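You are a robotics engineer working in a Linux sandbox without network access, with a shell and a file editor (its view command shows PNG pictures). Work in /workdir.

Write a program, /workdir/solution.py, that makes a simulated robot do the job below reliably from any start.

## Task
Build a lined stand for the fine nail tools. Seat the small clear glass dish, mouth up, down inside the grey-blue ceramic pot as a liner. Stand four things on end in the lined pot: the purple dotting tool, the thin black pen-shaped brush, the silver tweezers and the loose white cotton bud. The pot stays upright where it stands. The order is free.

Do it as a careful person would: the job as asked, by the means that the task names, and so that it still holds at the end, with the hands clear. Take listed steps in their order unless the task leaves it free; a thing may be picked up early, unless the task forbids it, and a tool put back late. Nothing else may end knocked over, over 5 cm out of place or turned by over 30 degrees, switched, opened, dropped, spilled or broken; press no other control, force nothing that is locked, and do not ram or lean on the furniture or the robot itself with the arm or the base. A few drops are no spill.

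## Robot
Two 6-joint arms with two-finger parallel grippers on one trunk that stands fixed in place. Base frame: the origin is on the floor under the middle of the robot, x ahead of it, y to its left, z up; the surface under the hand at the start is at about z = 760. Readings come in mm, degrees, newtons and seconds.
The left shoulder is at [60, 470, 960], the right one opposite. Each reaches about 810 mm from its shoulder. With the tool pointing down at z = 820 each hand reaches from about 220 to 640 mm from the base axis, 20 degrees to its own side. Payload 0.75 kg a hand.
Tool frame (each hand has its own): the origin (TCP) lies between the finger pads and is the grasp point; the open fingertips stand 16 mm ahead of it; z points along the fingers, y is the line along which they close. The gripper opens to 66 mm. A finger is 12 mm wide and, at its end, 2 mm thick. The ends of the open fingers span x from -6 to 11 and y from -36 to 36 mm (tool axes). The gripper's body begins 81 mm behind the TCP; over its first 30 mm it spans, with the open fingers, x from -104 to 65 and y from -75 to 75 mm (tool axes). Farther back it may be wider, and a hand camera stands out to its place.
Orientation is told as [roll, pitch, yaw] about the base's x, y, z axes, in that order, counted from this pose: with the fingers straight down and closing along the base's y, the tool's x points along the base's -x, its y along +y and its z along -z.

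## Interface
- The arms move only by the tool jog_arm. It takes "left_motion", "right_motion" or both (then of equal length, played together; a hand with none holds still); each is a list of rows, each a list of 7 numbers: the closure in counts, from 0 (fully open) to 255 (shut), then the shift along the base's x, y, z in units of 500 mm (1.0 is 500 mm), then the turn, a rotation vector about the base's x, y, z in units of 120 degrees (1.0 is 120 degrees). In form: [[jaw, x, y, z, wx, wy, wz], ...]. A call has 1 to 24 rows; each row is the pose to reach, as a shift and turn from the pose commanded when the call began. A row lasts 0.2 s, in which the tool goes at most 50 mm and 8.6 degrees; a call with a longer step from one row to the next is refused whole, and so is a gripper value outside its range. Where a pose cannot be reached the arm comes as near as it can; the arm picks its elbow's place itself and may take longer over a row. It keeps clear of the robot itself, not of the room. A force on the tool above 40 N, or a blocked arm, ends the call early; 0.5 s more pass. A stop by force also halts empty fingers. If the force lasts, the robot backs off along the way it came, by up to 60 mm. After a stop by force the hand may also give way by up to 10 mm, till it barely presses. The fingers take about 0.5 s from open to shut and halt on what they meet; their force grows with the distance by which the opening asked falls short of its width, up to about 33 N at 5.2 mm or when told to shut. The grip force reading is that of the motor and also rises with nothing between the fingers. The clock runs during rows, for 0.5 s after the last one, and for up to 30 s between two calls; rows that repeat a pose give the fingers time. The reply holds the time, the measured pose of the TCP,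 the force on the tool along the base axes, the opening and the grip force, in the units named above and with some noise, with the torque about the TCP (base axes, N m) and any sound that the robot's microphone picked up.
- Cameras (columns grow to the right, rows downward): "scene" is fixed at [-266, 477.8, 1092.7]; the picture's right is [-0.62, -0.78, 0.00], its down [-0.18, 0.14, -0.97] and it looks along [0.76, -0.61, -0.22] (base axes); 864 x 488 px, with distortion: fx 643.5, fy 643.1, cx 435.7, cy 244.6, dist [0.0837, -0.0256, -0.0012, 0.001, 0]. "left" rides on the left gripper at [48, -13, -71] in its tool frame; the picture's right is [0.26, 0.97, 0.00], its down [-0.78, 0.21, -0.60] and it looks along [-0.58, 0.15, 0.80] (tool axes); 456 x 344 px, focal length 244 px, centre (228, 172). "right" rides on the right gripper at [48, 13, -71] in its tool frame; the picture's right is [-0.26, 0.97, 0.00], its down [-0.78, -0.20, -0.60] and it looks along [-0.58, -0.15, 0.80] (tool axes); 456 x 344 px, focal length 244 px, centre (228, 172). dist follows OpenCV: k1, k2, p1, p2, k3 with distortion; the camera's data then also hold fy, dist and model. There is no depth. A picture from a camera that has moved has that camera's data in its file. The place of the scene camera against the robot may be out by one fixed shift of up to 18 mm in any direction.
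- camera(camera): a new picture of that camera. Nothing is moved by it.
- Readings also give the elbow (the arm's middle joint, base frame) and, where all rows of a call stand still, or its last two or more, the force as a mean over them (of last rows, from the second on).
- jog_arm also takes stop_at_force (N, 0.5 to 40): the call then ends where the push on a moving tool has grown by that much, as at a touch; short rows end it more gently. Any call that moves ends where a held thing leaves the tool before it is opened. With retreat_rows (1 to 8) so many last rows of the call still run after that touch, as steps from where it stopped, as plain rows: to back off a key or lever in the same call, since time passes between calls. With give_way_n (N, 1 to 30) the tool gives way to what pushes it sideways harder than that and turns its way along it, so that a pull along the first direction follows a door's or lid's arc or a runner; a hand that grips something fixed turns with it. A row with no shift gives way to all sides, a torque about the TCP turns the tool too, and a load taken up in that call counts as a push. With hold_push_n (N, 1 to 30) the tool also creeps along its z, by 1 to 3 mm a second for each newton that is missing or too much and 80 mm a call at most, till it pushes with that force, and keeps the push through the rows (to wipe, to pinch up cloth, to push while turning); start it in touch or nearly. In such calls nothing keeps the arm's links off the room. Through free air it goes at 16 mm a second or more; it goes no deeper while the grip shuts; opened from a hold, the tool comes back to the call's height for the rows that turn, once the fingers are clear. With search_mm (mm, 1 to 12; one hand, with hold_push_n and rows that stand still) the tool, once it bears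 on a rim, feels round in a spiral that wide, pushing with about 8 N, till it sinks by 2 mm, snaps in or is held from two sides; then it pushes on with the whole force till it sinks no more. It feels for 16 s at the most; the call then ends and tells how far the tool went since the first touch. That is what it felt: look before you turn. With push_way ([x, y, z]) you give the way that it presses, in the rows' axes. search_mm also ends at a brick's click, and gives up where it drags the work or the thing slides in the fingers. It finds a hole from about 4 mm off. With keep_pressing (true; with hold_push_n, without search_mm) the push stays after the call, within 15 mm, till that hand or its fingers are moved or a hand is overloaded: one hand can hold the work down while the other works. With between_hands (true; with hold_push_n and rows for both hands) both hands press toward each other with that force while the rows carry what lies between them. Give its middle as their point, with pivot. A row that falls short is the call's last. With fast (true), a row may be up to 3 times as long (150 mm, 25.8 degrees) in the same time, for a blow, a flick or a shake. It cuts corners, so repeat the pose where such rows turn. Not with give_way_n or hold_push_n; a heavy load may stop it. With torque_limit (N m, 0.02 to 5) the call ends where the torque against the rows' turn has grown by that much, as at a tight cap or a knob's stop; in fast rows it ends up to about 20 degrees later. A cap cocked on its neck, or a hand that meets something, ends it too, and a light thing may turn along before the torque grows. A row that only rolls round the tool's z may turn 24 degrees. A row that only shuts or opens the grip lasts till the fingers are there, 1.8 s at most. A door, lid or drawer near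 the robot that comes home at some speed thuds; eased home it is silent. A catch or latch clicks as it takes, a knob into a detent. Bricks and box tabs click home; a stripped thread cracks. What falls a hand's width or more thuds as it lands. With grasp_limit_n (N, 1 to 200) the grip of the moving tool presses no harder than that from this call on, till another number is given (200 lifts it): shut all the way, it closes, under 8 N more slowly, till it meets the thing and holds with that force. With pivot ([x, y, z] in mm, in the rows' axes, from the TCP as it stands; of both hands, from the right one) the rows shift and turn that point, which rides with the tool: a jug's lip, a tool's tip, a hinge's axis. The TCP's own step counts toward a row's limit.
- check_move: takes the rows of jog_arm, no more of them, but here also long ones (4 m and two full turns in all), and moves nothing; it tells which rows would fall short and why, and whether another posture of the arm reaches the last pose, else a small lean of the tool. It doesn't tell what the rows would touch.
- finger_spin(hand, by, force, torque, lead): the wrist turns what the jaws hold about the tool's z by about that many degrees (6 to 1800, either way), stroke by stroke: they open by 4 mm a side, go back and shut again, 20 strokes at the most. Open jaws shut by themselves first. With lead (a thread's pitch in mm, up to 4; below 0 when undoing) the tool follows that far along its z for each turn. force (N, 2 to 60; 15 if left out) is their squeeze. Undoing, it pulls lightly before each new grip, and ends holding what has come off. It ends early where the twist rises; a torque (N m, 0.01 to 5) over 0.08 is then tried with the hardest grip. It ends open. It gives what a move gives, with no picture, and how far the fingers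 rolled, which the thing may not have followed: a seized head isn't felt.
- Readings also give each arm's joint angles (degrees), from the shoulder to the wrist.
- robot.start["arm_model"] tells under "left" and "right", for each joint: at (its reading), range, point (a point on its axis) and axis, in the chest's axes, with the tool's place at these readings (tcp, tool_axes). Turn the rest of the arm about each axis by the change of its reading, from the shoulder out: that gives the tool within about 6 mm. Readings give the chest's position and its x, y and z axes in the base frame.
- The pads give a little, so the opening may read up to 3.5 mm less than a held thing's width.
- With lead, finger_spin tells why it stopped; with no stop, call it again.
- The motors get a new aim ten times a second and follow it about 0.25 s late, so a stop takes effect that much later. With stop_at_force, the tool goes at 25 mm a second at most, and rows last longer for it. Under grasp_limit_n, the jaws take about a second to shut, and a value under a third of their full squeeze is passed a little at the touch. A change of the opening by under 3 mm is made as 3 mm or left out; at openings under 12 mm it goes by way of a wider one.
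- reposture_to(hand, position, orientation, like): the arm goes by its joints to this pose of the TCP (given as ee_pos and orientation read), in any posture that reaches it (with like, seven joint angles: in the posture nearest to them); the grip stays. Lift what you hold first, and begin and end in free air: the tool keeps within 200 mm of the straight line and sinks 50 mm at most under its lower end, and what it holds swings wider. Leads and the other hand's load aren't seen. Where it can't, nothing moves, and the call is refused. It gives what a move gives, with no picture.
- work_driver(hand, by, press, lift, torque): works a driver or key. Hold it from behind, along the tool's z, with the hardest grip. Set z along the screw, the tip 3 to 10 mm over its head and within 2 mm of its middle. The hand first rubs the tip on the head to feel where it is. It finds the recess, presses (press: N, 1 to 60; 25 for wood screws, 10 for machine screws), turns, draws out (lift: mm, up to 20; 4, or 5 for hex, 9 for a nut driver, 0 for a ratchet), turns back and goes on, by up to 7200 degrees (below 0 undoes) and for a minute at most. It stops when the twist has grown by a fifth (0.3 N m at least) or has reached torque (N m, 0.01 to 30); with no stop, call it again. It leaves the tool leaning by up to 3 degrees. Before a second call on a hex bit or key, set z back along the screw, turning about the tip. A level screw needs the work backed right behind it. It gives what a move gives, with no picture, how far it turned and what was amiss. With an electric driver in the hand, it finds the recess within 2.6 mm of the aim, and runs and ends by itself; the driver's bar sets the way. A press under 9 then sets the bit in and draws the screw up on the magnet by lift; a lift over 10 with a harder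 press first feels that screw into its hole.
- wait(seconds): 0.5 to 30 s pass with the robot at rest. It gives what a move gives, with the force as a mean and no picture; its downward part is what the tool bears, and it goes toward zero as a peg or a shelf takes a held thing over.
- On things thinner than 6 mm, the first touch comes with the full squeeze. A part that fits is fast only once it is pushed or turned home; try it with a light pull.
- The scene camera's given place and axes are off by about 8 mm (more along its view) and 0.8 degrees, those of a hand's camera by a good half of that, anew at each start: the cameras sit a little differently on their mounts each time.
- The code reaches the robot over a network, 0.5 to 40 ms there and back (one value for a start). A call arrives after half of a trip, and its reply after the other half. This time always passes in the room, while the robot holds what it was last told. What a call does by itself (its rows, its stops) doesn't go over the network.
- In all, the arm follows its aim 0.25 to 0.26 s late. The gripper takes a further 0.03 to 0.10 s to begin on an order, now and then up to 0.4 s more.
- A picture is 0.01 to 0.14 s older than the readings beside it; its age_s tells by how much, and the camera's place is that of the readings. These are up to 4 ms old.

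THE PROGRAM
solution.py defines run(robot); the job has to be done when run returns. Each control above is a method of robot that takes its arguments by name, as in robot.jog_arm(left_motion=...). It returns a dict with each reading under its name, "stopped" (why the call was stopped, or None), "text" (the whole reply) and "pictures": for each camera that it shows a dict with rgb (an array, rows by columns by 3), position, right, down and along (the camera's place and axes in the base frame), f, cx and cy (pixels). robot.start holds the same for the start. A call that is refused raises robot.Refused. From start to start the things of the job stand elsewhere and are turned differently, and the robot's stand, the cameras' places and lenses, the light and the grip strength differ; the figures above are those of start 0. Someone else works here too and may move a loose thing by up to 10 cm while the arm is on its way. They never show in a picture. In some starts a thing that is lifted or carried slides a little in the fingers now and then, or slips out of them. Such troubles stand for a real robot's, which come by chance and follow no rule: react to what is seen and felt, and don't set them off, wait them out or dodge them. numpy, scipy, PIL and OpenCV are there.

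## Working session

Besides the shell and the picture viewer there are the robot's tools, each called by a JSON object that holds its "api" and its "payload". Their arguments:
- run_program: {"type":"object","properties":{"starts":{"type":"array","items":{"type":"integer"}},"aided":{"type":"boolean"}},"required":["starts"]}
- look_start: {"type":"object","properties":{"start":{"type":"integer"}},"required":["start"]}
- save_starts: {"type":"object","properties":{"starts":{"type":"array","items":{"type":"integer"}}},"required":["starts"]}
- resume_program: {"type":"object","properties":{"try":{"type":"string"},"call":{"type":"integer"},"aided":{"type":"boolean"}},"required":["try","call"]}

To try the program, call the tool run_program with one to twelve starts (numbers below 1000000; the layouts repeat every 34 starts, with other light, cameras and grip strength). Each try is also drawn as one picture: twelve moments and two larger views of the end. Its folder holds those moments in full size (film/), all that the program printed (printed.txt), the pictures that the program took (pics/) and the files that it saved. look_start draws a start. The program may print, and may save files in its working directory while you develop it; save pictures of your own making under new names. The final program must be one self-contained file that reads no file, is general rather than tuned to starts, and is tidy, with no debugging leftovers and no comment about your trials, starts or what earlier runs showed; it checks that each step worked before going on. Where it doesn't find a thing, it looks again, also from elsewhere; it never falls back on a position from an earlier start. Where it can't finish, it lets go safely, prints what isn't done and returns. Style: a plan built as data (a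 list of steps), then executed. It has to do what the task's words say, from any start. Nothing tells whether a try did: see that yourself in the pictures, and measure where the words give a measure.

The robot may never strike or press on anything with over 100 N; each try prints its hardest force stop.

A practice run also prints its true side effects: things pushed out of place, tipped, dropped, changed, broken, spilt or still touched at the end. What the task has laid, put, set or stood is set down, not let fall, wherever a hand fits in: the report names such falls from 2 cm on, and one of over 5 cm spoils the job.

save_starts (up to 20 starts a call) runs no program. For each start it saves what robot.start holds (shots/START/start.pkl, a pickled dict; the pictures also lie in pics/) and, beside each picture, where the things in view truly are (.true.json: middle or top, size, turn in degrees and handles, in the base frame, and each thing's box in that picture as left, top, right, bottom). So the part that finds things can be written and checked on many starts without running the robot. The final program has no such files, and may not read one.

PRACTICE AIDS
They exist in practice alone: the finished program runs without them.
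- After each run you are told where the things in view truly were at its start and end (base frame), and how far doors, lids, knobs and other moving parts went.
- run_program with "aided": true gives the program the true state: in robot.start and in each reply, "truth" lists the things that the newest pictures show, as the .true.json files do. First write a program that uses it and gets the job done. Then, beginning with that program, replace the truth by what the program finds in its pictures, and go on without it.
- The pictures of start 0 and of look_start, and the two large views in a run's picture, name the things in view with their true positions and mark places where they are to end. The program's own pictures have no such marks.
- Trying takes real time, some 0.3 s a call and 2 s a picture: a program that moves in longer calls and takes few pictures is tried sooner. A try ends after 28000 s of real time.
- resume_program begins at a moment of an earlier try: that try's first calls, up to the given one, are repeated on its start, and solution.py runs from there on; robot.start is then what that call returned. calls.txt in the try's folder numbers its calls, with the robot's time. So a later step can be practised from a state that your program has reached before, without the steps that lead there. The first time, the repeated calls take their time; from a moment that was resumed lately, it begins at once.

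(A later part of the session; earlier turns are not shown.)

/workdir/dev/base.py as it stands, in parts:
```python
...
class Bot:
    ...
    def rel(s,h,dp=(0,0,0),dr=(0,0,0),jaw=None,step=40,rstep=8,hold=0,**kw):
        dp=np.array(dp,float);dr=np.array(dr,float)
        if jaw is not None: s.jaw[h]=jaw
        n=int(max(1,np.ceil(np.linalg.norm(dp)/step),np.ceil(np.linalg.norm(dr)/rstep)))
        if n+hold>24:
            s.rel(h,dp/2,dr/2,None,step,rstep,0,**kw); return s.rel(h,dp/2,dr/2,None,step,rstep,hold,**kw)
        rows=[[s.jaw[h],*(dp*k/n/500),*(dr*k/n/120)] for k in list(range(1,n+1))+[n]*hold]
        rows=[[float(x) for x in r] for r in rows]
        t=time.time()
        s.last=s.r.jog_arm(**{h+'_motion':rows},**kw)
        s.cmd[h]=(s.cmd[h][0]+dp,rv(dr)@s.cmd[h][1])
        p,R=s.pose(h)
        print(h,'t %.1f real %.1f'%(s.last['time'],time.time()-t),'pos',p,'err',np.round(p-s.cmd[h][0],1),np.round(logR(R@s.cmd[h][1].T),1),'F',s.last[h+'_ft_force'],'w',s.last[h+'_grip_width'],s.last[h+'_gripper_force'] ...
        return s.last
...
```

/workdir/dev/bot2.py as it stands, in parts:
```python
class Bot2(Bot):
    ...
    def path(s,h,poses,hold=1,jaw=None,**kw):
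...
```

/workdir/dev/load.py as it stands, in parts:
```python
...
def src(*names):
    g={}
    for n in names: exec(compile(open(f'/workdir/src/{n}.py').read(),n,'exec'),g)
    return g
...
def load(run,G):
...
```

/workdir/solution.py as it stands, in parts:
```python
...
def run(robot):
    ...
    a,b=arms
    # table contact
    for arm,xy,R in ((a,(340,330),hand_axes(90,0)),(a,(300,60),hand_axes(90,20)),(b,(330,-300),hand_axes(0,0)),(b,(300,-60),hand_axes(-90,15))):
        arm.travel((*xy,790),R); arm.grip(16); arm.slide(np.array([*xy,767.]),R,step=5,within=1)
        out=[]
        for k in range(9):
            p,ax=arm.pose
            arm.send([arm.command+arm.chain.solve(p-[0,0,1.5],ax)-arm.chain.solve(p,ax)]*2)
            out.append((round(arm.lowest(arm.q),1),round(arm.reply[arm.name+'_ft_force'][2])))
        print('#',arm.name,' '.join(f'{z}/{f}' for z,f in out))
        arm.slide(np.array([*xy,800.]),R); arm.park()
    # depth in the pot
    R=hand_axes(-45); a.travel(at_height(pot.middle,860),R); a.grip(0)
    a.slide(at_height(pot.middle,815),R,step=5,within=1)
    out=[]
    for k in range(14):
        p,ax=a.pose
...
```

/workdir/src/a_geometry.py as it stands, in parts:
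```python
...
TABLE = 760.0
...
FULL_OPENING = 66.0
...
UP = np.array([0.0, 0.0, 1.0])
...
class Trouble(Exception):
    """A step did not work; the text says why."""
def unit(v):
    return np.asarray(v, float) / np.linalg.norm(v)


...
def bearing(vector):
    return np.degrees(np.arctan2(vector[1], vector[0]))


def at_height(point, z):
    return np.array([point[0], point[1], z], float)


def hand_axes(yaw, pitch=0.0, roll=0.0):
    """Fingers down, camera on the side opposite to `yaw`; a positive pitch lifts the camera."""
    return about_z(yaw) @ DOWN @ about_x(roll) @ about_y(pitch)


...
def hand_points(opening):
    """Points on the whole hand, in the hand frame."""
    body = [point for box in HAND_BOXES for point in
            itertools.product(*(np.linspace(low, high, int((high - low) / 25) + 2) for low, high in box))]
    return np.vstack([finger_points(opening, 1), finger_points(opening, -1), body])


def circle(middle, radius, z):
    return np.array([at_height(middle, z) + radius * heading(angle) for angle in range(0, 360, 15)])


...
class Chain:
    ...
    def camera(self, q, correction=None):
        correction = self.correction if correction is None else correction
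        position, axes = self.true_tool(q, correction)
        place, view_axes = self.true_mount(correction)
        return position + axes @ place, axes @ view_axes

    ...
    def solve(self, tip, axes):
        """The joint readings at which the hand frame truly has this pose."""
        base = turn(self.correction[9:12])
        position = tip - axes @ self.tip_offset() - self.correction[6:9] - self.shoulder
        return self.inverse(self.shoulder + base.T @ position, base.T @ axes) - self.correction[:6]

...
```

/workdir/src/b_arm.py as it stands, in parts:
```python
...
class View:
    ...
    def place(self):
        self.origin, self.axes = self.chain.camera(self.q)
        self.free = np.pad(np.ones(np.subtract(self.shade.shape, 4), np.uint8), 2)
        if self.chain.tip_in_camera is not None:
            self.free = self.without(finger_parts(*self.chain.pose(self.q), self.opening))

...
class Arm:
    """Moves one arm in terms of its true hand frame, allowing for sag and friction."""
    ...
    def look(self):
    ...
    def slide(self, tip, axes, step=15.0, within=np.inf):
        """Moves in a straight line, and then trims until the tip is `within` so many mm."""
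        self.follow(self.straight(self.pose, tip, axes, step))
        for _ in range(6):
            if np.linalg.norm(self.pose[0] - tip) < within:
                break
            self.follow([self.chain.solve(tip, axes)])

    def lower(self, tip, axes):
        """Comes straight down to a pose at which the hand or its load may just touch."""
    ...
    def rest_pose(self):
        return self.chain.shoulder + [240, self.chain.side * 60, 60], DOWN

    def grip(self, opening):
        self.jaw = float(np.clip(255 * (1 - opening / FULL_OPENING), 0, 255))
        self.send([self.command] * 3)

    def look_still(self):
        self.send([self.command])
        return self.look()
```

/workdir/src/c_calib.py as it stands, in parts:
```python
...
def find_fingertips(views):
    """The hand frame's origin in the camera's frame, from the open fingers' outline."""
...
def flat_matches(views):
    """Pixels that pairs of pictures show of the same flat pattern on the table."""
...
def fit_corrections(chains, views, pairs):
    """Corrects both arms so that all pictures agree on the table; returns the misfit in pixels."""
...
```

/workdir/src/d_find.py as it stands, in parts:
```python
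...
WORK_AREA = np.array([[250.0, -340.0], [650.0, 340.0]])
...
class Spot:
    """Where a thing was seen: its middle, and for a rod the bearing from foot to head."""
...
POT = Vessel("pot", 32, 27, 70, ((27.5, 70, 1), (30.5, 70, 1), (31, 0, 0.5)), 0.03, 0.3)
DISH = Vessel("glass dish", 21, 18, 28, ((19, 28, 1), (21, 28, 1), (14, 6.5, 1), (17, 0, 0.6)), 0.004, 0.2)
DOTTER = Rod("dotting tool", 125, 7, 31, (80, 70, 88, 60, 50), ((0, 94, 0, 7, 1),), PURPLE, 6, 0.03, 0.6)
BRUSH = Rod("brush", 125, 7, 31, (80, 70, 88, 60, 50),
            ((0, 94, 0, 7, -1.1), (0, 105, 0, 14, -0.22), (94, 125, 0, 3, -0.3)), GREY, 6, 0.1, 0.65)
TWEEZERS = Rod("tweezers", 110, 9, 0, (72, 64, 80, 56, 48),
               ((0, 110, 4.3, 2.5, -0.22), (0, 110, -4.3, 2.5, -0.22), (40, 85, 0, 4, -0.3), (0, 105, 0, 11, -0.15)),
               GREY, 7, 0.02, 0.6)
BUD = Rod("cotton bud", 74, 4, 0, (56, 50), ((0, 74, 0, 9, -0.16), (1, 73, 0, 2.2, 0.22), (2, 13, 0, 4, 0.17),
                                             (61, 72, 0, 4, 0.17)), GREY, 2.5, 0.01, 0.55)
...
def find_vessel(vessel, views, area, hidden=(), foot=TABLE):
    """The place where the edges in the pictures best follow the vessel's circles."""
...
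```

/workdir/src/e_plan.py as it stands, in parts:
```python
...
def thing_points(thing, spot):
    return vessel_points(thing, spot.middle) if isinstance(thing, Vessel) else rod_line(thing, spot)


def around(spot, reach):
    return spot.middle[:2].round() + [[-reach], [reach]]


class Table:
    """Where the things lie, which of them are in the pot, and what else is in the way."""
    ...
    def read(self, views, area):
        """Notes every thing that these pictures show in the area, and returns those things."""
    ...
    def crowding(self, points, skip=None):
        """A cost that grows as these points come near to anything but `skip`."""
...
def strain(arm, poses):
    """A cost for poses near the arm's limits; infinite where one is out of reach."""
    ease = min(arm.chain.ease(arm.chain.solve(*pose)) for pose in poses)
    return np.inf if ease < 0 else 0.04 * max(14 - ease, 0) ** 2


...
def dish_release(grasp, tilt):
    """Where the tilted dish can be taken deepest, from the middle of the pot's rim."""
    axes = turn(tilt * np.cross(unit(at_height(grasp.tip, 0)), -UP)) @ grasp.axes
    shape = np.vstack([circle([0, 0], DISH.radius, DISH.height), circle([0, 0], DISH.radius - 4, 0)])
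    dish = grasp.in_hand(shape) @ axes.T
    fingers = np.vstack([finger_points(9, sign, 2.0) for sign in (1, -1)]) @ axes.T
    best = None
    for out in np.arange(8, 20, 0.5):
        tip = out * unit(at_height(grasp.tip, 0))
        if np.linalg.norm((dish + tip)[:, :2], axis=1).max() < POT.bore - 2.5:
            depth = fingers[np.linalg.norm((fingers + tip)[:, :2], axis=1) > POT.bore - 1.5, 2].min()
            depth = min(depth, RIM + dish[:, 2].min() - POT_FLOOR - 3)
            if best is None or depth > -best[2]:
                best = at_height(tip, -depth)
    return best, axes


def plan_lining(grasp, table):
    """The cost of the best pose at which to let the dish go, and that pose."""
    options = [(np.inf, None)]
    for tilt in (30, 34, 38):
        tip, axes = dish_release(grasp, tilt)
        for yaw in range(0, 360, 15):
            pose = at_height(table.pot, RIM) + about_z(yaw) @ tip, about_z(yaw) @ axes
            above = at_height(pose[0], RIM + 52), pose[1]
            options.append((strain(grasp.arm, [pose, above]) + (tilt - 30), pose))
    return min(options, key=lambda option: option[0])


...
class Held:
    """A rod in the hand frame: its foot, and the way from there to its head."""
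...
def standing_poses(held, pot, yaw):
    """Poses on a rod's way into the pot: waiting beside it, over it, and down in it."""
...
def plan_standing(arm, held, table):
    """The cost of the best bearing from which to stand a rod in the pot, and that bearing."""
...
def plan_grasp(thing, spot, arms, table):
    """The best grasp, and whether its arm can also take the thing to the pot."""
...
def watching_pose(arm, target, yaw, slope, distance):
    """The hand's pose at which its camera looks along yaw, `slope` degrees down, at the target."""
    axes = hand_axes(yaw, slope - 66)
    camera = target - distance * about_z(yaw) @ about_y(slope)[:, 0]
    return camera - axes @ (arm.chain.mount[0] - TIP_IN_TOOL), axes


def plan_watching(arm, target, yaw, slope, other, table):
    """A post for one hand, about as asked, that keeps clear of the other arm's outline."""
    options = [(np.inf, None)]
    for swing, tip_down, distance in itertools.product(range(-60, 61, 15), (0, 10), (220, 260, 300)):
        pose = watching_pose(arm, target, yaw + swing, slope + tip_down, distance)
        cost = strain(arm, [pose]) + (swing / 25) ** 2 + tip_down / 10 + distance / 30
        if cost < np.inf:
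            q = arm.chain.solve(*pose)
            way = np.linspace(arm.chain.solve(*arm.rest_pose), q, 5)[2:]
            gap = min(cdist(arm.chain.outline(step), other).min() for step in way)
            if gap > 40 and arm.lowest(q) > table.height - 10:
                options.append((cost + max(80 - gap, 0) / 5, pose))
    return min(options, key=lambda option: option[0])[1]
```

```bash
cd /workdir && cat > src/f_job.py <<'EOF'
# ------------------------------------------------------------------------------------------
# The steps of the job
# ------------------------------------------------------------------------------------------
# Poses of the left hand from which to take pictures, mirrored for the right one:
# x, y, z, yaw, pitch, roll.
OVERVIEWS = [(270, 200, 990, 0, 5, 0), (260, 60, 980, 0, 5, 0), (370, 130, 980, 0, 10, 0),
             (390, 40, 930, 10, -12, 0), (460, 170, 950, 60, -5, 0), (490, 130, 930, 125, -10, 0)]
SLANTED_VIEWS = [(470, 120, 930, -10, -35, 0), (480, 60, 930, 75, -40, 0), (400, 260, 930, -30, 0, 25)]


class Job:
    def __init__(self, robot):
        self.arms = [Arm(robot, "left"), Arm(robot, "right")]
        self.table = Table()

    def other(self, arm):
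        return self.arms[arm is self.arms[0]]

    def travel(self, arm, tip, axes):
        arm.travel(tip, axes, self.table.height)

    def park(self, arm):
        if np.linalg.norm(arm.pose[0] - arm.rest_pose[0]) > 30:
            self.travel(arm, *arm.rest_pose)

    def tour(self, arm, poses):
        self.park(self.other(arm))
        arm.grip(FULL_OPENING)
        side, views = arm.chain.side, []
        for x, y, z, yaw, pitch, roll in poses:
            self.travel(arm, (x, -side * y, z), hand_axes(side * yaw, pitch, side * roll))
            views.append(arm.look_still())
        return views

    def calibrate(self):
        views = []
        for arm in self.arms:
            arm.look()
            own = self.tour(arm, OVERVIEWS + SLANTED_VIEWS)
            arm.chain.tip_in_camera = find_fingertips(own)
            views += own
        for view in views:
            view.place()
        misfit = fit_corrections([arm.chain for arm in self.arms], views, flat_matches(views))
        self.table.read(views, WORK_AREA)
        print("misfit", round(misfit, 2))

    def search(self, thing):
        views = [view for arm in self.arms for view in self.tour(arm, OVERVIEWS)]
        if thing not in self.table.read(views, WORK_AREA):
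            raise Trouble(f"the {thing.name} was not found")

    def pick(self, thing):
        searched = False
        for _ in range(5):
            if thing not in self.table.spots:
                self.search(thing)
            spot = self.table.spots[thing]
            cost, grasp, direct = plan_grasp(thing, spot, self.arms, self.table)
            arm = grasp.arm
            tip, axes = grasp.pose(spot)
            print("#plan", thing.name, arm.name, round(cost, 1), direct, np.round(grasp.tip), np.round(grasp.axes[2], 2), grasp.opening)
            self.park(self.other(arm))
            self.travel(arm, at_height(tip, HOVER), axes)
            arm.grip(FULL_OPENING)
            found = self.table.read([arm.look()], around(spot, 130))
            if thing in found:
                seen = found[thing]
                if thing is BUD and abs((seen.angle - spot.angle + 180) % 360 - 180) > 90:
                    seen.angle += 180
                moved = np.linalg.norm(seen.middle - spot.middle) + abs((seen.angle - spot.angle + 180) % 360 - 180)
                print("#seen", thing.name, round(seen.score, 2), round(moved, 1))
                if moved < 10:
                    break
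            elif searched:
                break
            else:
                print("not seen", thing.name)
                self.search(thing)
                searched = True
        else:
            raise Trouble(f"the {thing.name} does not keep its place")
        spot = self.table.spots[thing]
        tip, axes = grasp.pose(spot)
        arm.grip(grasp.opening)
        arm.slide(tip + 22 * UP, axes, within=2.5)
        arm.look()
        arm.lower(tip, axes)
        print("#down", np.round(arm.pose[0] - tip, 1), arm.reply[arm.name + "_ft_force"])
        arm.grip(0)
        arm.look()
        print("#gripped", arm.opening, arm.reply[arm.name + "_gripper_force"])
        arm.load = (thing_points(thing, spot) - tip) @ axes
        arm.slide(tip + 40 * UP, axes, step=10)
        arm.look_still()
        print("#lifted", arm.opening)
        del self.table.spots[thing]
        return grasp, direct

    def put_down(self, grasp):
        arm, thing = grasp.arm, grasp.thing
        options = []
        for x, y in itertools.product(range(300, 480, 20), range(-40, 121, 20)):
            for angle in range(0, 360, 30):
                spot = Spot(np.array([x, y, TABLE + 3.0]), angle, 1.0)
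                tip, axes = grasp.pose(spot)
                cost = strain(arm, [(tip, axes), (at_height(tip, HOVER), axes)]) + np.hypot(x - 330, y) / 20
                if cost < np.inf:
                    room = np.vstack([circle(point, 30, TABLE) for point in (tip + arm.load @ axes.T)[::6]])
                    options.append((cost + self.table.crowding(np.vstack([room, tip + hand_points(20) @ axes.T]))
                                    + abs((angle + 90 * arm.chain.side * -1 + 180) % 360 - 180) / 60, spot))
        spot = min(options, key=lambda option: option[0])[1]
        tip, axes = grasp.pose(spot)
        print("#put down", np.round(spot.middle), spot.angle)
        self.travel(arm, at_height(tip, HOVER), axes)
        arm.lower(tip + UP, axes)
        arm.grip(grasp.opening)
        arm.load = np.zeros((0, 3))
        arm.slide(at_height(tip, HOVER), axes, step=10)
        spot.middle[2] = TABLE + (DISH.height if thing is DISH else thing.thickness) / 2
        self.table.spots[thing] = spot

    def fetch(self, thing):
        for _ in range(3):
            grasp, direct = self.pick(thing)
            if direct:
                return grasp
            self.put_down(grasp)
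        raise Trouble(f"no hand can take the {thing.name} to the pot")

    def watch(self, holder, poses, target, yaw, slope):
        """Posts the other hand so that it sees the target past the holder in these poses."""
        watcher = self.other(holder)
        outline = np.vstack([holder.chain.outline(holder.chain.solve(*pose)) for pose in poses])
        pose = plan_watching(watcher, target, yaw, slope, outline, self.table)
        watcher.grip(FULL_OPENING)
        self.travel(watcher, *pose)
        return watcher

    def line(self):
        grasp = self.fetch(DISH)
        arm = grasp.arm
        tip, axes = plan_lining(grasp, self.table)[1]
        above = at_height(tip, RIM + 52)
        beside = above + 90 * unit(at_height(arm.chain.shoulder - above, 0))
        self.travel(arm, beside, axes)
        watcher = self.watch(arm, [(p, axes) for p in (beside, above, tip)], at_height(self.table.pot, RIM + 10),
                             -50 * arm.chain.side, 45)
        views = [watcher.look_still(), arm.look()]
        old = self.table.pot
        spot = find_vessel(POT, views[:1], around(self.table.spots[POT], 120))
        print("#pot", np.round(spot.middle - old, 1), round(spot.score, 2))
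        arm.slide(above, axes, within=1.5)
        watcher.look(), arm.look()
        arm.slide(at_height(tip, RIM + 25), axes, step=8, within=1.2)
        watcher.look()
        arm.slide(at_height(tip, RIM), axes, step=6, within=1.2)
        arm.slide(tip, axes, step=5, within=1.5)
        print("#in", np.round(arm.pose[0] - tip, 1), round(tip[2] - RIM), arm.opening, arm.reply[arm.name + "_ft_force"])
        watcher.look(), arm.look()
        arm.grip(9)
        watcher.look()
        arm.load = np.zeros((0, 3))
        arm.slide(above, axes, step=6)
        arm.slide(beside, axes)
        watcher.look()
        self.table.potted.append(DISH)
        self.park(watcher)
        arm.grip(FULL_OPENING)
        home = bearing(self.table.pot - arm.chain.shoulder)
        for swing, slope in ((0, 65), (40, 72), (-40, 72)):
            self.travel(arm, *watching_pose(arm, at_height(self.table.pot, RIM - 30), home + swing, slope, 200))
            arm.look_still()

    def stand(self, rod):
        grasp = self.fetch(rod)
        arm, held = grasp.arm, Held.by(grasp)
        yaw = plan_standing(arm, held, self.table)[1]
        beside, over, down = standing_poses(held, self.table.pot, yaw)
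        axes = down[1]
        self.travel(arm, *beside)
        print("#beside", yaw, arm.opening)
        watcher = self.watch(arm, [beside, over, down], at_height(self.table.pot, RIM + 40), yaw - 90 * arm.chain.side, 28)
        before = watcher.look_still()
        spot = find_vessel(POT, [before], around(self.table.spots[POT], 120))
        print("#pot", np.round(spot.middle - self.table.pot, 1), round(spot.score, 2))
        arm.slide(*over, within=2)
        watcher.look(), arm.look()
        DBG.setdefault("held", []).append((rod.name, arm.name, held.foot, held.way, len(arm.robot.calls)))
        arm.slide(*down, step=8, within=2)
        print("#in", np.round(arm.pose[0] - down[0], 1), np.round(down[0][2] + (axes @ held.foot)[2]), arm.opening)
        watcher.look()
        arm.grip(20)
        arm.load = np.zeros((0, 3))
        watcher.look()
        arm.slide(down[0] - 45 * axes[:, 2], axes, step=8)
        arm.slide(*beside)
        watcher.look()
        self.table.potted.append(rod)
        self.park(watcher)


PLAN = [(Job.calibrate,), (Job.line,), (Job.stand, BUD), (Job.stand, TWEEZERS), (Job.stand, BRUSH), (Job.stand, DOTTER)]
DBG = {}


def run(robot):
    job = Job(robot)
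    for step, *things in PLAN:
        step(job, *things)
        DBG['chains'] = [(a.chain.correction, a.chain.mount, a.chain.tip_in_camera) for a in job.arms]
    for arm in job.arms:
        job.park(arm)
EOF
cat > dev/build.sh <<'EOF'
cd /workdir && cat src/a_geometry.py src/b_arm.py src/c_calib.py src/d_find.py src/e_*.py src/f_job.py dev/rec.py > solution.py && python3 -c "import solution"
EOF
sh dev/build.sh
cat > dev/plans.py <<'EOF'
"""plan all grasps on the true layouts"""
import sys,time,json; sys.path.insert(0,'dev')
from load import *
G=src('a_geometry','b_arm','c_calib','d_find','e_plan'); globals().update({k:v for k,v in G.items() if k[0]!='_'})
TN={POT:'tool pot',DISH:'glass dish',DOTTER:'dotting tool',BRUSH:'clean-up brush',TWEEZERS:'decal tweezers',BUD:'cotton bud'}
arms,views,dbg,calls,start=load('runs/005_start0',G); arms=list(arms.values())
for a in arms: a.chain.correction*=0
for s in map(int,sys.argv[1:]):
    T={}
    for c in ['scene','left','right']:
        for t in json.load(open(f'shots/{s}/pics/000_{c}.true.json'))['things']: T.setdefault(t['name'],t)
    tb=Table(); tb.to_clutter=np.full((680,400),50.)
    for k,n in TN.items():
        if n in T: tb.spots[k]=Spot(np.array(T[n]['centre']),0 if isinstance(k,Vessel) else T[n]['yaw'] if k is TWEEZERS else 90,1)
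    out=[]; t0=time.time()
    for k in (DISH,BUD,TWEEZERS,BRUSH,DOTTER):
        if k not in tb.spots: continue
        cost,g,direct=plan_grasp(k,tb.spots[k],arms,tb)
        o=f"{k.name[:3]} {g.arm.name[0]} {g.cost:.0f}/{cost:.0f}{'' if direct else ' RELAY'}"
        other=arms[g.arm is arms[0]]
        if direct and k is not DISH:
            h=Held.by(g); yaw=plan_standing(g.arm,h,tb)[1]; P=standing_poses(h,tb.pot,yaw)
            ol=np.vstack([g.arm.chain.outline(g.arm.chain.solve(*p)) for p in P])
            tg=at_height(tb.pot,RIM+40); w=plan_watching(other,tg,yaw-90*g.arm.chain.side,28,ol,tb)
            o+=f' y{yaw}'
            if w is None: o+=' NOWATCH'
            else:
                c=other.chain.camera(other.chain.solve(*w))[0]; o+=f' w{abs(bearing(tg-c)-yaw):.0f}@{np.linalg.norm(tg-c):.0f}'
        elif direct:
            tip,axes=plan_lining(g,tb)[1]; above=at_height(tip,RIM+52); beside=above+90*unit(at_height(g.arm.chain.shoulder-above,0))
            ol=np.vstack([g.arm.chain.outline(g.arm.chain.solve(p,axes)) for p in (tip,above,beside)])
            tg=at_height(tb.pot,RIM+10); w=plan_watching(other,tg,-50*g.arm.chain.side,45,ol,tb)
            o+=f' d{RIM-tip[2]:.0f}'
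            if w is None: o+=' NOWATCH'
            else:
                c=other.chain.camera(other.chain.solve(*w))[0]; o+=f' w@{np.linalg.norm(tg-c):.0f}'
        out.append(o); tb.potted.append(k)
    print(s,' | '.join(out),f'{time.time()-t0:.0f}s')
EOF
python3 dev/plans.py $(seq 0 2 33) > /tmp/p0 2>&1 & python3 dev/plans.py $(seq 1 2 33) > /tmp/p1 2>&1; wait; sort -n /tmp/p0 /tmp/p1
```

```text
0 gla r 0/0 d-0 w@258 | cot l 0/0 y-60 w89@261 | twe r 0/5 y15 w90@258 | bru l 0/3 y0 w89@261 | dot l 0/3 y0 w89@261 3s
1 gla l 0/0 d-0 w@261 | cot l 0/0 y-60 w89@261 | twe r 2/7 y30 w90@258 | bru l 0/3 y0 w89@261 | dot l 0/3 y0 w89@261 3s
2 gla l 0/0 d-0 w@261 | cot l 0/0 y-60 w89@261 | twe r 0/7 y30 w90@258 | bru l 0/3 y0 w89@261 | dot l 0/3 y0 w89@261 2s
3 gla r 1/1 d-0 w@258 | cot l 0/0 y-60 w89@261 | twe r 1/8 y30 w90@258 | bru l 0/3 y0 w89@261 | dot l 0/3 y0 w89@261 2s
4 gla r 0/0 d-0 w@298 | cot r 0/0 y60 w90@258 | twe r 1/5 y15 w90@258 | bru l 0/4 y-15 w89@261 | dot l 0/4 y-15 w89@261 2s
5 gla l 0/0 d-0 w@261 | cot r 0/0 y75 w90@258 | twe r 3/9 y15 w90@258 | bru l 0/3 y0 w89@261 | dot l 0/3 y0 w89@261 3s
6 gla r 0/0 d-0 w@258 | cot l 0/0 y-60 w89@261 | twe r 0/5 y30 w90@258 | bru l 0/3 y0 w89@261 | dot l 0/3 y0 w89@261 3s
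7 gla l 0/0 d-0 w@261 | cot l 0/0 y-60 w89@261 | twe r 0/6 y30 w90@258 | bru l 0/3 y0 w89@261 | dot l 0/3 y0 w89@261 3s
8 gla r 0/0 d-0 w@258 | cot l 0/0 y-60 w89@261 | twe r 1/8 y30 w90@258 | bru l 0/3 y0 w89@261 | dot l 0/3 y0 w89@261 3s
9 gla l 0/0 d-0 NOWATCH | cot l 0/0 y-60 w89@261 | twe r 0/8 y30 w90@258 | bru l 0/3 y0 w89@261 | dot l 3/5 y0 w89@261 2s
10 gla l 0/0 d-0 NOWATCH | cot l 0/0 y-60 w89@261 | twe r 0/8 y30 w90@258 | bru l 0/3 y0 w89@261 | dot l 3/5 y0 w89@261 3s
11 gla l 0/0 d-0 w@261 | cot l 0/0 y-60 w89@261 | twe r 0/11 y75 w90@258 | bru l 0/3 y0 w89@261 | dot l 7/10 y0 w89@261 3s
12 gla r 0/1 d-0 w@258 | cot l 0/0 y-60 w89@261 | twe l 3/6 y0 w89@261 | bru l 0/3 y0 w89@261 | dot l 0/3 y0 w89@261 2s
13 gla r 0/0 d-0 w@258 | cot l 0/0 y-60 w89@261 | twe r 0/5 y15 w90@258 | bru l 0/3 y0 w89@261 | dot l 0/3 y0 w89@261 2s
14 gla l 0/0 d-0 w@261 | cot l 0/0 y-60 w89@261 | twe r 0/6 y30 w90@258 | bru l 0/3 y0 w89@261 | dot l 0/3 y0 w89@261 2s
15 gla l 0/0 d-0 w@261 | cot l 0/0 y-60 w89@261 | twe r 0/7 y30 w90@258 | bru l 0/3 y0 w89@261 | dot l 0/3 y0 w89@261 2s
16 gla r 0/0 d-0 w@258 | cot l 0/0 y-60 w89@261 | twe r 0/6 y15 w90@258 | bru l 0/3 y0 w89@261 | dot l 0/3 y0 w89@261 3s
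17 gla r 3/3 d-0 w@258 | cot l 0/0 y-60 w89@261 | twe r 0/6 y30 w90@258 | bru l 0/3 y0 w89@261 | dot l 0/3 y0 w89@261 3s
18 gla r 0/0 d-0 w@298 | cot l 0/0 y-60 w89@261 | twe r 0/4 y0 w105@258 | bru l 0/3 y0 w89@261 | dot l 0/3 y0 w89@261 3s
19 gla r 0/0 d-0 w@298 | cot r 0/0 y60 w90@258 | twe r 0/4 y0 w105@258 | bru l 0/3 y0 w89@261 | dot l 0/3 y0 w89@261 3s
20 gla r 0/0 d-0 w@298 | cot r 0/0 y60 w90@258 | twe r 0/4 y0 w105@258 | bru l 0/3 y0 w89@261 | dot l 0/3 y0 w89@261 2s
21 gla r 0/0 d-0 w@258 | cot l 0/0 y-60 w89@261 | twe r 0/6 y15 w90@258 | bru l 0/3 y0 w89@261 | dot l 0/3 y0 w89@261 3s
22 gla r 0/0 d-0 w@258 | cot l 0/0 y-60 w89@261 | twe r 5/10 y30 w90@258 | bru l 0/3 y0 w89@261 | dot l 3/5 y0 w89@261 2s
23 gla r 0/0 d-0 w@258 | cot l 0/0 y-60 w89@261 | twe r 0/5 y15 w90@258 | bru l 0/3 y0 w89@261 | dot l 0/3 y0 w89@261 2s
24 gla l 0/0 d-0 w@261 | cot l 0/0 y-60 w89@261 | twe r 0/5 y30 w90@258 | bru l 0/3 y0 w89@261 | dot l 0/3 y0 w89@261 2s
25 gla l 0/0 d-0 w@261 | cot l 0/0 y-60 w89@261 | twe r 0/6 y30 w90@258 | bru l 0/3 y0 w89@261 | dot l 0/3 y0 w89@261 2s
26 gla r 0/0 d-0 w@258 | cot r 0/1 y75 w90@258 | twe r 0/6 y15 w90@258 | bru l 0/3 y0 w89@261 | dot l 4/6 y0 w89@261 3s
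27 gla r 0/0 d-0 w@258 | cot l 0/0 y-60 w89@261 | twe l 6/9 y0 w89@261 | bru l 0/3 y0 w89@261 | dot l 0/3 y0 w89@261 2s
28 gla r 0/0 d-0 w@258 | cot l 0/0 y-60 w89@261 | twe r 5/12 y30 w90@258 | bru l 0/3 y0 w89@261 | dot l 0/3 y0 w89@261 3s
29 gla r 0/0 d-0 w@258 | cot l 0/0 y-60 w89@261 | twe r 0/6 y30 w90@258 | bru l 0/3 y0 w89@261 | dot l 8/10 y0 w89@261 3s
30 gla l 0/0 d-0 w@301 | cot l 0/0 y-60 w89@261 | twe r 0/13 y30 w90@258 | bru l 0/3 y0 w89@261 | dot l 0/3 y0 w89@261 2s
31 gla r 0/0 d-0 w@258 | cot r 15/16 y75 w90@258 | twe l 0/4 y0 w89@261 | bru l 0/3 y0 w89@261 | dot l 0/3 y0 w89@261 3s
32 gla r 0/0 d-0 w@258 | cot l 0/0 y-60 w89@261 | twe r 0/5 y15 w90@258 | bru l 0/3 y0 w89@261 | dot l 0/3 y0 w89@261 2s
33 gla l 0/0 d-0 NOWATCH | cot l 0/0 y-60 w89@261 | twe r 0/8 y30 w90@258 | bru l 0/3 y0 w89@261 | dot l 4/6 y0 w89@261 2s
```

```bash
cd /workdir && sed -i 's/np.cross(unit(at_height(grasp.tip, 0)), -UP)/np.cross(unit(at_height(grasp.tip, 0)), UP)/' src/e_plan.py && sh dev/build.sh; python3 dev/plans.py $(seq 0 2 33) > /tmp/p0 2>&1 & python3 dev/plans.py $(seq 1 2 33) > /tmp/p1 2>&1; wait; sort -n /tmp/p0 /tmp/p1 | cut -d'|' -f1 | paste - - - -
```

```text
0 gla l 6/6 d25 w@301 	1 gla l 0/0 d25 w@301 	2 gla l 0/0 d25 w@301 	3 gla l 12/12 d13 w@301 
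4 gla r 0/9 d21 w@298 	5 gla l 0/0 d25 w@301 	6 gla l 14/14 d13 w@261 	7 gla l 0/0 d25 w@301 
8 gla l 14/14 d13 w@261 	9 gla l 0/0 d25 w@301 	10 gla l 0/0 d25 w@301 	11 gla l 0/0 d25 NOWATCH 
12 gla r 0/30 RELAY 	13 gla r 0/13 d18 w@298 	14 gla l 0/0 d25 w@301 	15 gla l 0/0 d25 w@301 
16 gla l 12/12 d13 w@301 	17 gla l 3/3 d25 w@301 	18 gla r 0/0 d25 w@298 	19 gla r 0/0 d25 w@298 
20 gla r 0/1 d25 w@298 	21 gla l 2/2 d25 w@301 	22 gla l 6/6 d25 w@301 	23 gla r 0/11 d18 w@298 
24 gla l 0/0 d25 w@301 	25 gla l 0/0 d25 w@301 	26 gla l 1/1 d25 w@301 	27 gla r 10/18 d11 w@298 
28 gla l 2/2 d25 w@301 	29 gla r 0/30 RELAY 	30 gla l 0/0 d25 w@301 	31 gla r 0/0 d25 w@298 
32 gla r 0/7 d21 w@298 	33 gla l 0/0 d25 w@301 		
```

```bash
cd /workdir && python3 - <<'EOF'
p='/workdir/src/e_plan.py'; s=open(p).read()
s=s.replace("options.append((strain(grasp.arm, [pose, above]) + (tilt - 30), pose))","options.append((strain(grasp.arm, [pose, above]) + (tilt - 30) / 4 + 1.5 * max(24 + tip[2], 0), pose))")
s=s.replace("range(-60, 61, 15), (0, 10), (220, 260, 300))","range(-60, 61, 15), (0, -10, 10), range(220, 390, 40))").replace("+ tip_down / 10 +","+ abs(tip_down) / 10 +")
open(p,'w').write(s)
EOF
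sh dev/build.sh; python3 dev/plans.py 3 6 11 27 13| cut -d'|' -f1
```

```text
3 gla r 6/26 d15 w@258 
6 gla l 14/28 d15 w@341 
11 gla l 0/0 d25 w@341 
27 gla r 0/30 RELAY 
13 gla r 0/17 d18 w@258 
```

{"api": "run_program", "payload": {"starts": [1,2,12,19], "aided": true}}

```text
start 1: the program ran to its end; ended at 577 s after 367 calls; force stops 0; side effects: none; picture: runs/007_start1/film.png
truly, at the start (base frame, mm): glass dish middle [377.0, 9.0, 774.0], turned 12.0 degrees; tool pot middle [440.0, 104.0, 795.0], turned 92.0 degrees; dotting tool middle [383.0, 157.0, 764.0], turned -90.0 degrees; clean-up brush middle [340.0, 168.0, 764.0], turned -90.0 degrees; decal tweezers middle [309.0, -152.0, 765.0], turned -98.0 degrees; cotton bud middle [340.0, 10.0, 762.0], turned 0.0 degrees; tweezers arm middle [314.0, -146.0, 764.0], turned to -0.0 degrees (shut 0.0, open 4.0); practice nail on the grey stand middle [533.0, 215.0, 778.0], turned -78.0 degrees; practice nail on the white stand middle [540.0, 270.0, 778.0], turned -95.0 degrees; polish brush cap middle [555.0, -155.0, 798.0], turned -115.0 degrees; silver stamping polish middle [555.0, -65.0, 785.0], turned -80.0 degrees; polish brush cap middle [565.0, -215.0, 798.0], turned -101.0 degrees; blue stamping polish middle [555.0, -155.0, 783.0], turned -115.0 degrees; practice nail on the black stand middle [600.0, 275.0, 778.0], turned -104.0 degrees; practice nail on the pink stand middle [550.0, 355.0, 777.0], turned -86.0 degrees; polish brush cap middle [625.0, -160.0, 798.0], turned -87.0 degrees
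truly, at the end (base frame, mm): tool pot middle [478.0, 94.0, 795.0], turned 98.0 degrees; dotting tool middle [464.0, 141.0, 764.0], turned -56.0 degrees; clean-up brush middle [490.0, 75.0, 828.0], turned 39.0 degrees; decal tweezers middle [497.0, 55.0, 761.0], turned -114.0 degrees; cotton bud middle [490.0, 89.0, 806.0], turned -62.0 degrees; polish brush cap middle [570.0, -280.0, 798.0], turned -59.0 degrees; practice nail on the white stand middle [540.0, 270.0, 778.0], turned -95.0 degrees; polish brush cap middle [565.0, -215.0, 798.0], turned -101.0 degrees; gel polish bottle middle [570.0, -280.0, 783.0], turned -59.0 degrees; practice nail on the grey stand middle [533.0, 215.0, 778.0], turned -78.0 degrees; practice nail on the green stand middle [610.0, 355.0, 777.0], turned -77.0 degrees; white stamping polish middle [565.0, -215.0, 783.0], turned -101.0 degrees; polish brush cap middle [555.0, -155.0, 798.0], turned -115.0 degrees; practice nail on the purple stand middle [622.0, 418.0, 777.0], turned -98.0 degrees; practice nail on the black stand middle [600.0, 275.0, 778.0], turned -104.0 degrees; polish brush cap middle [635.0, -220.0, 798.0], turned -73.0 degrees
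truly, parts that move: tweezers arm turns from 0 (shut) to 4 (open) degrees: -0 at the start, -0 to 4.2 on the way, -0 at the end; jelly stamper head slides from 0 (shut) to 4 (open) mm: -0 at the start, -0 to -0 on the way, -0 at the end; sticky roll turns from 0 (shut) to 360 (open) degrees: -0 at the start, -0 to -0 on the way, -0 at the end
misfit 0.22
not seen tweezers

start 2: the program ran to its end; ended at 231 s after 146 calls; force stops 1, the hardest at 40 N; side effects: none; picture: runs/007_start2/film.png
truly, at the start (base frame, mm): glass dish middle [358.0, -10.0, 774.0], turned -23.0 degrees; tool pot middle [503.0, 107.0, 795.0], turned 96.0 degrees; dotting tool middle [433.0, 157.0, 764.0], turned -90.0 degrees; clean-up brush middle [390.0, 167.0, 764.0], turned -90.0 degrees; decal tweezers middle [491.0, -174.0, 765.0], turned -56.0 degrees; cotton bud middle [390.0, 10.0, 762.0], turned 0.0 degrees; tweezers arm middle [491.0, -166.0, 764.0], turned to -0.0 degrees (shut 0.0, open 4.0); polish brush cap middle [605.0, -155.0, 798.0], turned -115.0 degrees; silver stamping polish middle [605.0, -65.0, 785.0], turned -80.0 degrees; polish brush cap middle [615.0, -215.0, 798.0], turned -101.0 degrees; blue stamping polish middle [605.0, -155.0, 783.0], turned -115.0 degrees; white stamping polish middle [615.0, -215.0, 783.0], turned -101.0 degrees; practice nail on the grey stand middle [583.0, 215.0, 778.0], turned -78.0 degrees; polish brush cap middle [620.0, -280.0, 798.0], turned -59.0 degrees; polish brush cap middle [675.0, -160.0, 798.0], turned -87.0 degrees; practice nail on the white stand middle [590.0, 270.0, 778.0], turned -95.0 degrees
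truly, at the end (base frame, mm): tool pot middle [502.0, 108.0, 795.0], turned 96.0 degrees; dotting tool middle [433.0, 157.0, 764.0], turned -90.0 degrees; clean-up brush middle [390.0, 167.0, 764.0], turned -90.0 degrees; decal tweezers middle [491.0, -174.0, 765.0], turned -56.0 degrees; cotton bud middle [392.0, 8.0, 762.0], turned 111.0 degrees; tweezers arm middle [491.0, -166.0, 764.0], turned to -0.0 degrees (shut 0.0, open 4.0); silver stamping polish middle [605.0, -65.0, 785.0], turned -80.0 degrees; practice nail on the grey stand middle [583.0, 215.0, 778.0], turned -78.0 degrees; blue stamping polish middle [605.0, -155.0, 783.0], turned -115.0 degrees; polish brush cap middle [691.0, 85.0, 770.0], turned 32.0 degrees; polish brush cap middle [605.0, -155.0, 798.0], turned -115.0 degrees; practice nail on the white stand middle [590.0, 270.0, 778.0], turned -95.0 degrees; penguin stamping plate middle [689.0, 112.0, 762.0], turned 126.0 degrees; scraper card middle [699.0, 11.0, 762.0], turned -93.0 degrees; flowered work mat middle [698.0, 100.0, 761.0], turned -90.0 degrees; white stamping polish middle [615.0, -215.0, 783.0], turned -101.0 degrees
truly, parts that move: tweezers arm turns from 0 (shut) to 4 (open) degrees: -0 at the start, -0 to -0 on the way, -0 at the end; jelly stamper head slides from 0 (shut) to 4 (open) mm: -0 at the start, -0 to -0 on the way, -0 at the end
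CRASH n grip
    self.send([self.command] * 3)
    ~~~~~~~~~^^^^^^^^^^^^^^^^^^^^
  File "solution.py", line 318, in send
    raise Trouble(f"the {self.name} arm was stopped: {self.reply['stopped']}")
<run_path>.Trouble: the left arm was stopped: stopped in row 1 (left hand): the force on the tool passed its limit at 40 N (the readings are from after the stop); the commanded pose is now the measured one

^^^^^^^^
  File "solution.py", line 1124, in stand
    grasp = self.fetch(rod)
  File "solution.py", line 1073, in fetch
    grasp, direct = self.pick(thing)
                    ~~~~~~~~~^^^^^^^
  File "solution.py", line 1038, in pick
    arm.grip(0)
    ~~~~~~~~^^^
  File "solution.py", line 393, in grip
    self.send([self.command] * 3)
    ~~~~~~~~~^^^^^^^^^^^^^^^^^^^^
  File "solution.py", line 318, in send
    raise Trouble(f"the {self.name} arm was stopped: {self.reply['stopped']}")
<run_path>.Trouble: the left arm was stopped: stopped in row 1 (left hand): the force on the tool passed its limit at 40 N (the readings are from after the stop); the commanded pose is now the measured one

start 12: the program ran to its end; ended at 365 s after 217 calls; force stops 0; side effects: none; picture: runs/007_start12/film.png
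truly, at the start (base frame, mm): glass dish middle [486.0, -78.0, 774.0], turned -1.0 degrees; tool pot middle [513.0, 101.0, 795.0], turned 88.0 degrees; dotting tool middle [433.0, 107.0, 764.0], turned -90.0 degrees; clean-up brush middle [390.0, 118.0, 764.0], turned -90.0 degrees; decal tweezers middle [419.0, -67.0, 765.0], turned 88.0 degrees; cotton bud middle [390.0, -40.0, 762.0], turned 0.0 degrees; tweezers arm middle [414.0, -73.0, 764.0], turned to -0.0 degrees (shut 0.0, open 4.0); polish brush cap middle [605.0, -205.0, 798.0], turned -115.0 degrees; silver stamping polish middle [605.0, -115.0, 785.0], turned -80.0 degrees; blue stamping polish middle [605.0, -205.0, 783.0], turned -115.0 degrees; polish brush cap middle [615.0, -265.0, 798.0], turned -101.0 degrees; white stamping polish middle [615.0, -265.0, 783.0], turned -101.0 degrees; polish brush cap middle [675.0, -210.0, 798.0], turned -87.0 degrees; polish brush cap middle [620.0, -330.0, 798.0], turned -59.0 degrees; practice nail on the grey stand middle [583.0, 165.0, 778.0], turned -78.0 degrees; black stamping polish middle [675.0, -210.0, 783.0], turned -87.0 degrees
truly, at the end (base frame, mm): glass dish middle [426.0, 49.0, 777.0], turned -34.0 degrees; tool pot middle [513.0, 101.0, 795.0], turned 88.0 degrees; dotting tool middle [438.0, 111.0, 764.0], turned 44.0 degrees; clean-up brush middle [390.0, 118.0, 764.0], turned -90.0 degrees; decal tweezers middle [391.0, -65.0, 765.0], turned 79.0 degrees; cotton bud middle [438.0, 53.0, 796.0], turned -48.0 degrees; tweezers arm middle [385.0, -71.0, 764.0], turned to -0.0 degrees (shut 0.0, open 4.0); silver stamping polish middle [605.0, -115.0, 785.0], turned -80.0 degrees; polish brush cap middle [605.0, -205.0, 798.0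], turned -115.0 degrees; practice nail on the grey stand middle [583.0, 165.0, 778.0], turned -78.0 degrees; polish brush cap middle [691.0, 36.0, 770.0], turned 32.0 degrees; scraper card middle [699.0, -39.0, 762.0], turned -93.0 degrees; penguin stamping plate middle [689.0, 62.0, 762.0], turned 127.0 degrees; flowered work mat middle [698.0, 50.0, 761.0], turned -90.0 degrees; polish brush cap middle [615.0, -265.0, 798.0], turned -101.0 degrees; practice nail on the white stand middle [590.0, 220.0, 778.0], turned -95.0 degrees
truly, parts that move: tweezers arm turns from 0 (shut) to 4 (open) degrees: -0 at the start, -0 to 4.2 on the way, -0 at the end; jelly stamper head slides from 0 (shut) to 4 (open) mm: -0 at the start, -0 to -0 on the way, -0 at the end; dispenser lid turns from 0 (shut) to 125 (open) degrees: 0 at the start, 0 to 0 on the way, 0 at the end
CRASH ^^^^^^^^^
  File "solution.py", line 332, in follow
    self.send(commands + commands[-1:])
    ~~~~~~~~~^^^^^^^^^^^^^^^^^^^^^^^^^^
  File "solution.py", line 318, in send
    raise Trouble(f"the {self.name} arm was stopped: {self.reply['stopped']}")
<run_path>.Trouble: the left arm was stopped: stopped in row 5 (left hand): the held thing left the tool; the commanded pose is now the measured one


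    self.travel(arm, *beside)
    ~~~~~~~~~~~^^^^^^^^^^^^^^
  File "solution.py", line 968, in travel
    arm.travel(tip, axes, self.table.height)
    ~~~~~~~~~~^^^^^^^^^^^^^^^^^^^^^^^^^^^^^^
  File "solution.py", line 385, in travel
    self.follow(up[1:] + over + down)
    ~~~~~~~~~~~^^^^^^^^^^^^^^^^^^^^^^
  File "solution.py", line 332, in follow
    self.send(commands + commands[-1:])
    ~~~~~~~~~^^^^^^^^^^^^^^^^^^^^^^^^^^
  File "solution.py", line 318, in send
    raise Trouble(f"the {self.name} arm was stopped: {self.reply['stopped']}")
<run_path>.Trouble: the left arm was stopped: stopped in row 5 (left hand): the held thing left the tool; the commanded pose is now the measured one

start 19: the program ran to its end; ended at 185 s after 119 calls; force stops 0; side effects: none; picture: runs/007_start19/film.png
truly, at the start (base frame, mm): glass dish middle [478.0, -191.0, 774.0], turned 121.0 degrees; tool pot middle [484.0, -18.0, 795.0], turned 34.0 degrees; dotting tool middle [433.0, 107.0, 764.0], turned -90.0 degrees; clean-up brush middle [390.0, 118.0, 764.0], turned -90.0 degrees; decal tweezers middle [376.0, -208.0, 765.0], turned -44.0 degrees; cotton bud middle [390.0, -40.0, 762.0], turned 0.0 degrees; tweezers arm middle [375.0, -200.0, 764.0], turned to -0.0 degrees (shut 0.0, open 4.0); polish brush cap middle [605.0, -205.0, 798.0], turned -115.0 degrees; polish brush cap middle [615.0, -265.0, 798.0], turned -101.0 degrees; silver stamping polish middle [605.0, -115.0, 785.0], turned -80.0 degrees; blue stamping polish middle [605.0, -205.0, 783.0], turned -115.0 degrees; white stamping polish middle [615.0, -265.0, 783.0], turned -101.0 degrees; polish brush cap middle [620.0, -330.0, 798.0], turned -59.0 degrees; polish brush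 cap middle [675.0, -210.0, 798.0], turned -87.0 degrees; practice nail on the grey stand middle [583.0, 165.0, 778.0], turned -78.0 degrees
truly, at the end (base frame, mm): glass dish middle [537.0, -113.0, 774.0], turned 114.0 degrees; tool pot middle [484.0, -18.0, 795.0], turned 34.0 degrees; dotting tool middle [433.0, 107.0, 764.0], turned -90.0 degrees; clean-up brush middle [390.0, 118.0, 764.0], turned -90.0 degrees; decal tweezers middle [376.0, -208.0, 765.0], turned -44.0 degrees; cotton bud middle [390.0, -40.0, 762.0], turned 0.0 degrees; polish brush cap middle [605.0, -205.0, 798.0], turned -115.0 degrees; silver stamping polish middle [605.0, -115.0, 785.0], turned -80.0 degrees; blue stamping polish middle [605.0, -205.0, 783.0], turned -115.0 degrees; polish brush cap middle [615.0, -265.0, 798.0], turned -101.0 degrees; polish brush cap middle [675.0, -210.0, 798.0], turned -87.0 degrees; white stamping polish middle [615.0, -265.0, 783.0], turned -101.0 degrees; tweezers arm middle [375.0, -200.0, 764.0], turned to -0.0 degrees (shut 0.0, open 4.0); black stamping polish middle [675.0, -210.0, 783.0], turned -87.0 degrees; polish brush cap middle [620.0, -330.0, 798.0], turned -59.0 degrees; polish brush cap middle [685.0, -270.0, 798.0], turned -73.0 degrees
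truly, parts that move: tweezers arm turns from 0 (shut) to 4 (open) degrees: -0 at the start, -0 to -0 on the way, -0 at the end; jelly stamper head slides from 0 (shut) to 4 (open) mm: -0 at the start, -0 to -0 on the way, -0 at the end
CRASH ^^^^^^^^^^^^^^^^^^^^^^^^^^^^^^^^^^^^^^^^^^^^^^^^^^^^^^^^^^^^^^^^^^^^^^^^^^^^^^^^^^^^^
  File "solution.py", line 968, in travel
    arm.travel(tip, axes, self.table.height)
    ~~~~~~~~~~^^^^^^^^^^^^^^^^^^^^^^^^^^^^^^
  File "solution.py", line 380, in travel
    raise Trouble(f"the {self.name} hand cannot reach {np.round(tip)}")
<run_path>.Trouble: the right hand cannot reach [ 544. -152.  899.]

y", line 1183, in run
    _run(rec)
    ~~~~^^^^^
  File "solution.py", line 1158, in run
    step(job, *things)
    ~~~~^^^^^^^^^^^^^^
  File "solution.py", line 1120, in line
    self.travel(arm, *watching_pose(arm, at_height(self.table.pot, RIM - 30), home + swing, slope, 200))
    ~~~~~~~~~~~^^^^^^^^^^^^^^^^^^^^^^^^^^^^^^^^^^^^^^^^^^^^^^^^^^^^^^^^^^^^^^^^^^^^^^^^^^^^^^^^^^^^^^^^^
  File "solution.py", line 968, in travel
    arm.travel(tip, axes, self.table.height)
    ~~~~~~~~~~^^^^^^^^^^^^^^^^^^^^^^^^^^^^^^
  File "solution.py", line 380, in travel
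    raise Trouble(f"the {self.name} hand cannot reach {np.round(tip)}")
<run_path>.Trouble: the right hand cannot reach [ 544. -152.  899.]
```

```bash
cd /workdir; for s in 1 2 12 19; do echo "== $s"; grep -v -e '^ ' -e Traceback runs/007_start$s/log.txt | cut -c1-150; done
```

```text
== 1
misfit 0.22
#plan glass dish left 0.0 True [ 0. 18. 19.] [ 0.   -0.14 -0.99] 16.0
#seen glass dish 0.5 0.3
#down [-0.9  0.5 -2.2] [-1.2, -0.5, 4.5]
#gripped 4.0 32.6
#lifted 4.0
#pot [1.2 1.1 0. ] 0.37
#in [ 0.7 -0.3 -0.5] -25 3.8 [-22.1, 17.6, 0.0]
#plan cotton bud left 0.0 True [19.  0.  1.] [ 0.21  0.   -0.98] 18
#seen cotton bud 0.8 0.7
#down [-0.   0.2 -0.1] [-3.3, 1.9, 8.2]
#gripped 1.8 33.2
#lifted 1.8
#beside -60 1.8
#pot [1.7 1.6 0. ] 0.3
#in [-0.3 -0.5 -0.3] 786.0 1.8
#plan tweezers left 4.6 True [17.  0.  2.] [ 0.34  0.   -0.94] 23
not seen tweezers
#plan tweezers right 7.2 True [17.  0.  4.] [ 0.34 -0.17 -0.93] 23
#seen tweezers 0.62 181.1
#plan tweezers right 5.5 True [17.  0.  2.] [ 0.34  0.   -0.94] 23
#seen tweezers 0.79 180.3
#plan tweezers right 7.1 True [17.  0.  4.] [ 0.34 -0.17 -0.93] 23
#down [ 1.5 -0.5  0.6] [-7.2, -16.6, 24.4]
#gripped 1.0 33.1
#lifted 1.0
#beside 15 0.8
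#pot [0.5 0.  0. ] 0.26
#in [-0.9  1.1 -1.1] 778.0 0.8
#plan brush left 3.7 True [18.  0.  2.] [ 0.34  0.   -0.94] 21
#seen brush 0.76 15.1
#plan brush left 3.7 True [18.  0.  2.] [ 0.34  0.   -0.94] 21
#seen brush 0.75 2.0
#down [ 0.  -0.1  0.2] [4.8, -1.1, 6.0]
#gripped 6.2 32.9
#lifted 6.2
#beside 0 6.2
#pot [-2.6  3.4  0. ] 0.3
#in [ 1.2 -1.8  4.4] 778.0 6.0
#plan dotting tool left 3.1 True [18.  0.  2.] [ 0.34  0.   -0.94] 21
#seen dotting tool 0.71 0.3
#down [-0.2 -0.2 -0.2] [-10.7, 5.6, 4.4]
#gripped 1.0 33.0
#lifted 1.0
#beside 0 1.0
#pot [-3.7  3.8  0. ] 0.24
#in [-0.6 -0.3 -0.2] 778.0 1.0
== 2
misfit 0.19
#plan glass dish left 0.0 True [ 0. 18. 19.] [ 0.   -0.14 -0.99] 16.0
#seen glass dish 0.51 0.4
#down [ 0.4 -0.6  0.1] [-0.3, -0.9, 5.3]
#gripped 3.8 27.5
#lifted 3.8
#pot [-0.4 -0.5  0. ] 0.38
#in [-0.6  0.5  0.6] -25 3.8 [3.2, -2.6, 5.2]
#plan cotton bud left 0.0 True [19.  0.  1.] [ 0.21  0.   -0.98] 18
#seen cotton bud 0.67 1.2
#down [0.5 0.1 0.9] [-0.9, 2.9, 17.6]
<run_path>.Trouble: the left arm was stopped: stopped in row 1 (left hand): the force on the tool passed its limit at 40 N (the readings are from afte
== 12
misfit 0.19
#plan glass dish right 30.0 False [-18.   0.  19.] [ 0.   -0.14 -0.99] 16.0
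#seen glass dish 0.55 0.2
#down [-0.4 -0.4  0.1] [0.1, 0.3, 4.8]
#gripped 3.9 33.3
#lifted 3.9
#put down [340.  20. 763.] 120
#plan glass dish left 0.0 True [-5. 18. 19.] [ 0.   -0.14 -0.99] 16.0
#seen glass dish 0.56 122.6
#plan glass dish left 0.0 True [ 0. 18. 19.] [ 0.   -0.14 -0.99] 16.0
#seen glass dish 0.52 0.6
#down [-0.2 -0.6  0.3] [2.2, -4.5, 4.8]
#gripped 3.6 33.1
#lifted 3.6
#pot [89.6 39.7  0. ] 0.26
#in [-0.3  0.4 -0.5] -25 3.6 [-6.3, 4.6, -7.0]
#plan cotton bud left 4.0 True [13.  0.  1.] [ 0.21  0.   -0.98] 18
#seen cotton bud 0.84 1.5
#down [-0.3 -0.1  1.6] [-14.7, 18.5, 9.4]
#gripped 0.8 32.8
#lifted 0.8
#beside -60 0.8
#pot [-102.9 -120.1    0. ] 0.19
#in [-0.6 -0.5 -1.1] 792.0 0.8
#plan tweezers left 9.6 True [25.  0.  4.] [ 0.2  -0.17 -0.96] 23
#seen tweezers 0.68 3.2
#down [ 1.3 -1.   1.3] [12.1, -14.6, 12.7]
#gripped 0.8 32.3
#lifted 0.8
<run_path>.Trouble: the left arm was stopped: stopped in row 5 (left hand): the held thing left the tool; the commanded pose is now the measured one
== 19
misfit 0.19
#plan glass dish right 0.0 True [ 0. 18. 19.] [ 0.   -0.14 -0.99] 16.0
#seen glass dish 0.53 0.2
#down [-0.8 -0.3 -0.6] [3.9, 3.5, 4.7]
#gripped 4.0 24.6
#lifted 4.0
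#pot [-53.6 111.3   0. ] 0.45
#in [-0.2  0.5 -0.9] -25 4.0 [4.9, 0.6, 4.6]
<run_path>.Trouble: the right hand cannot reach [ 544. -152.  899.]
```

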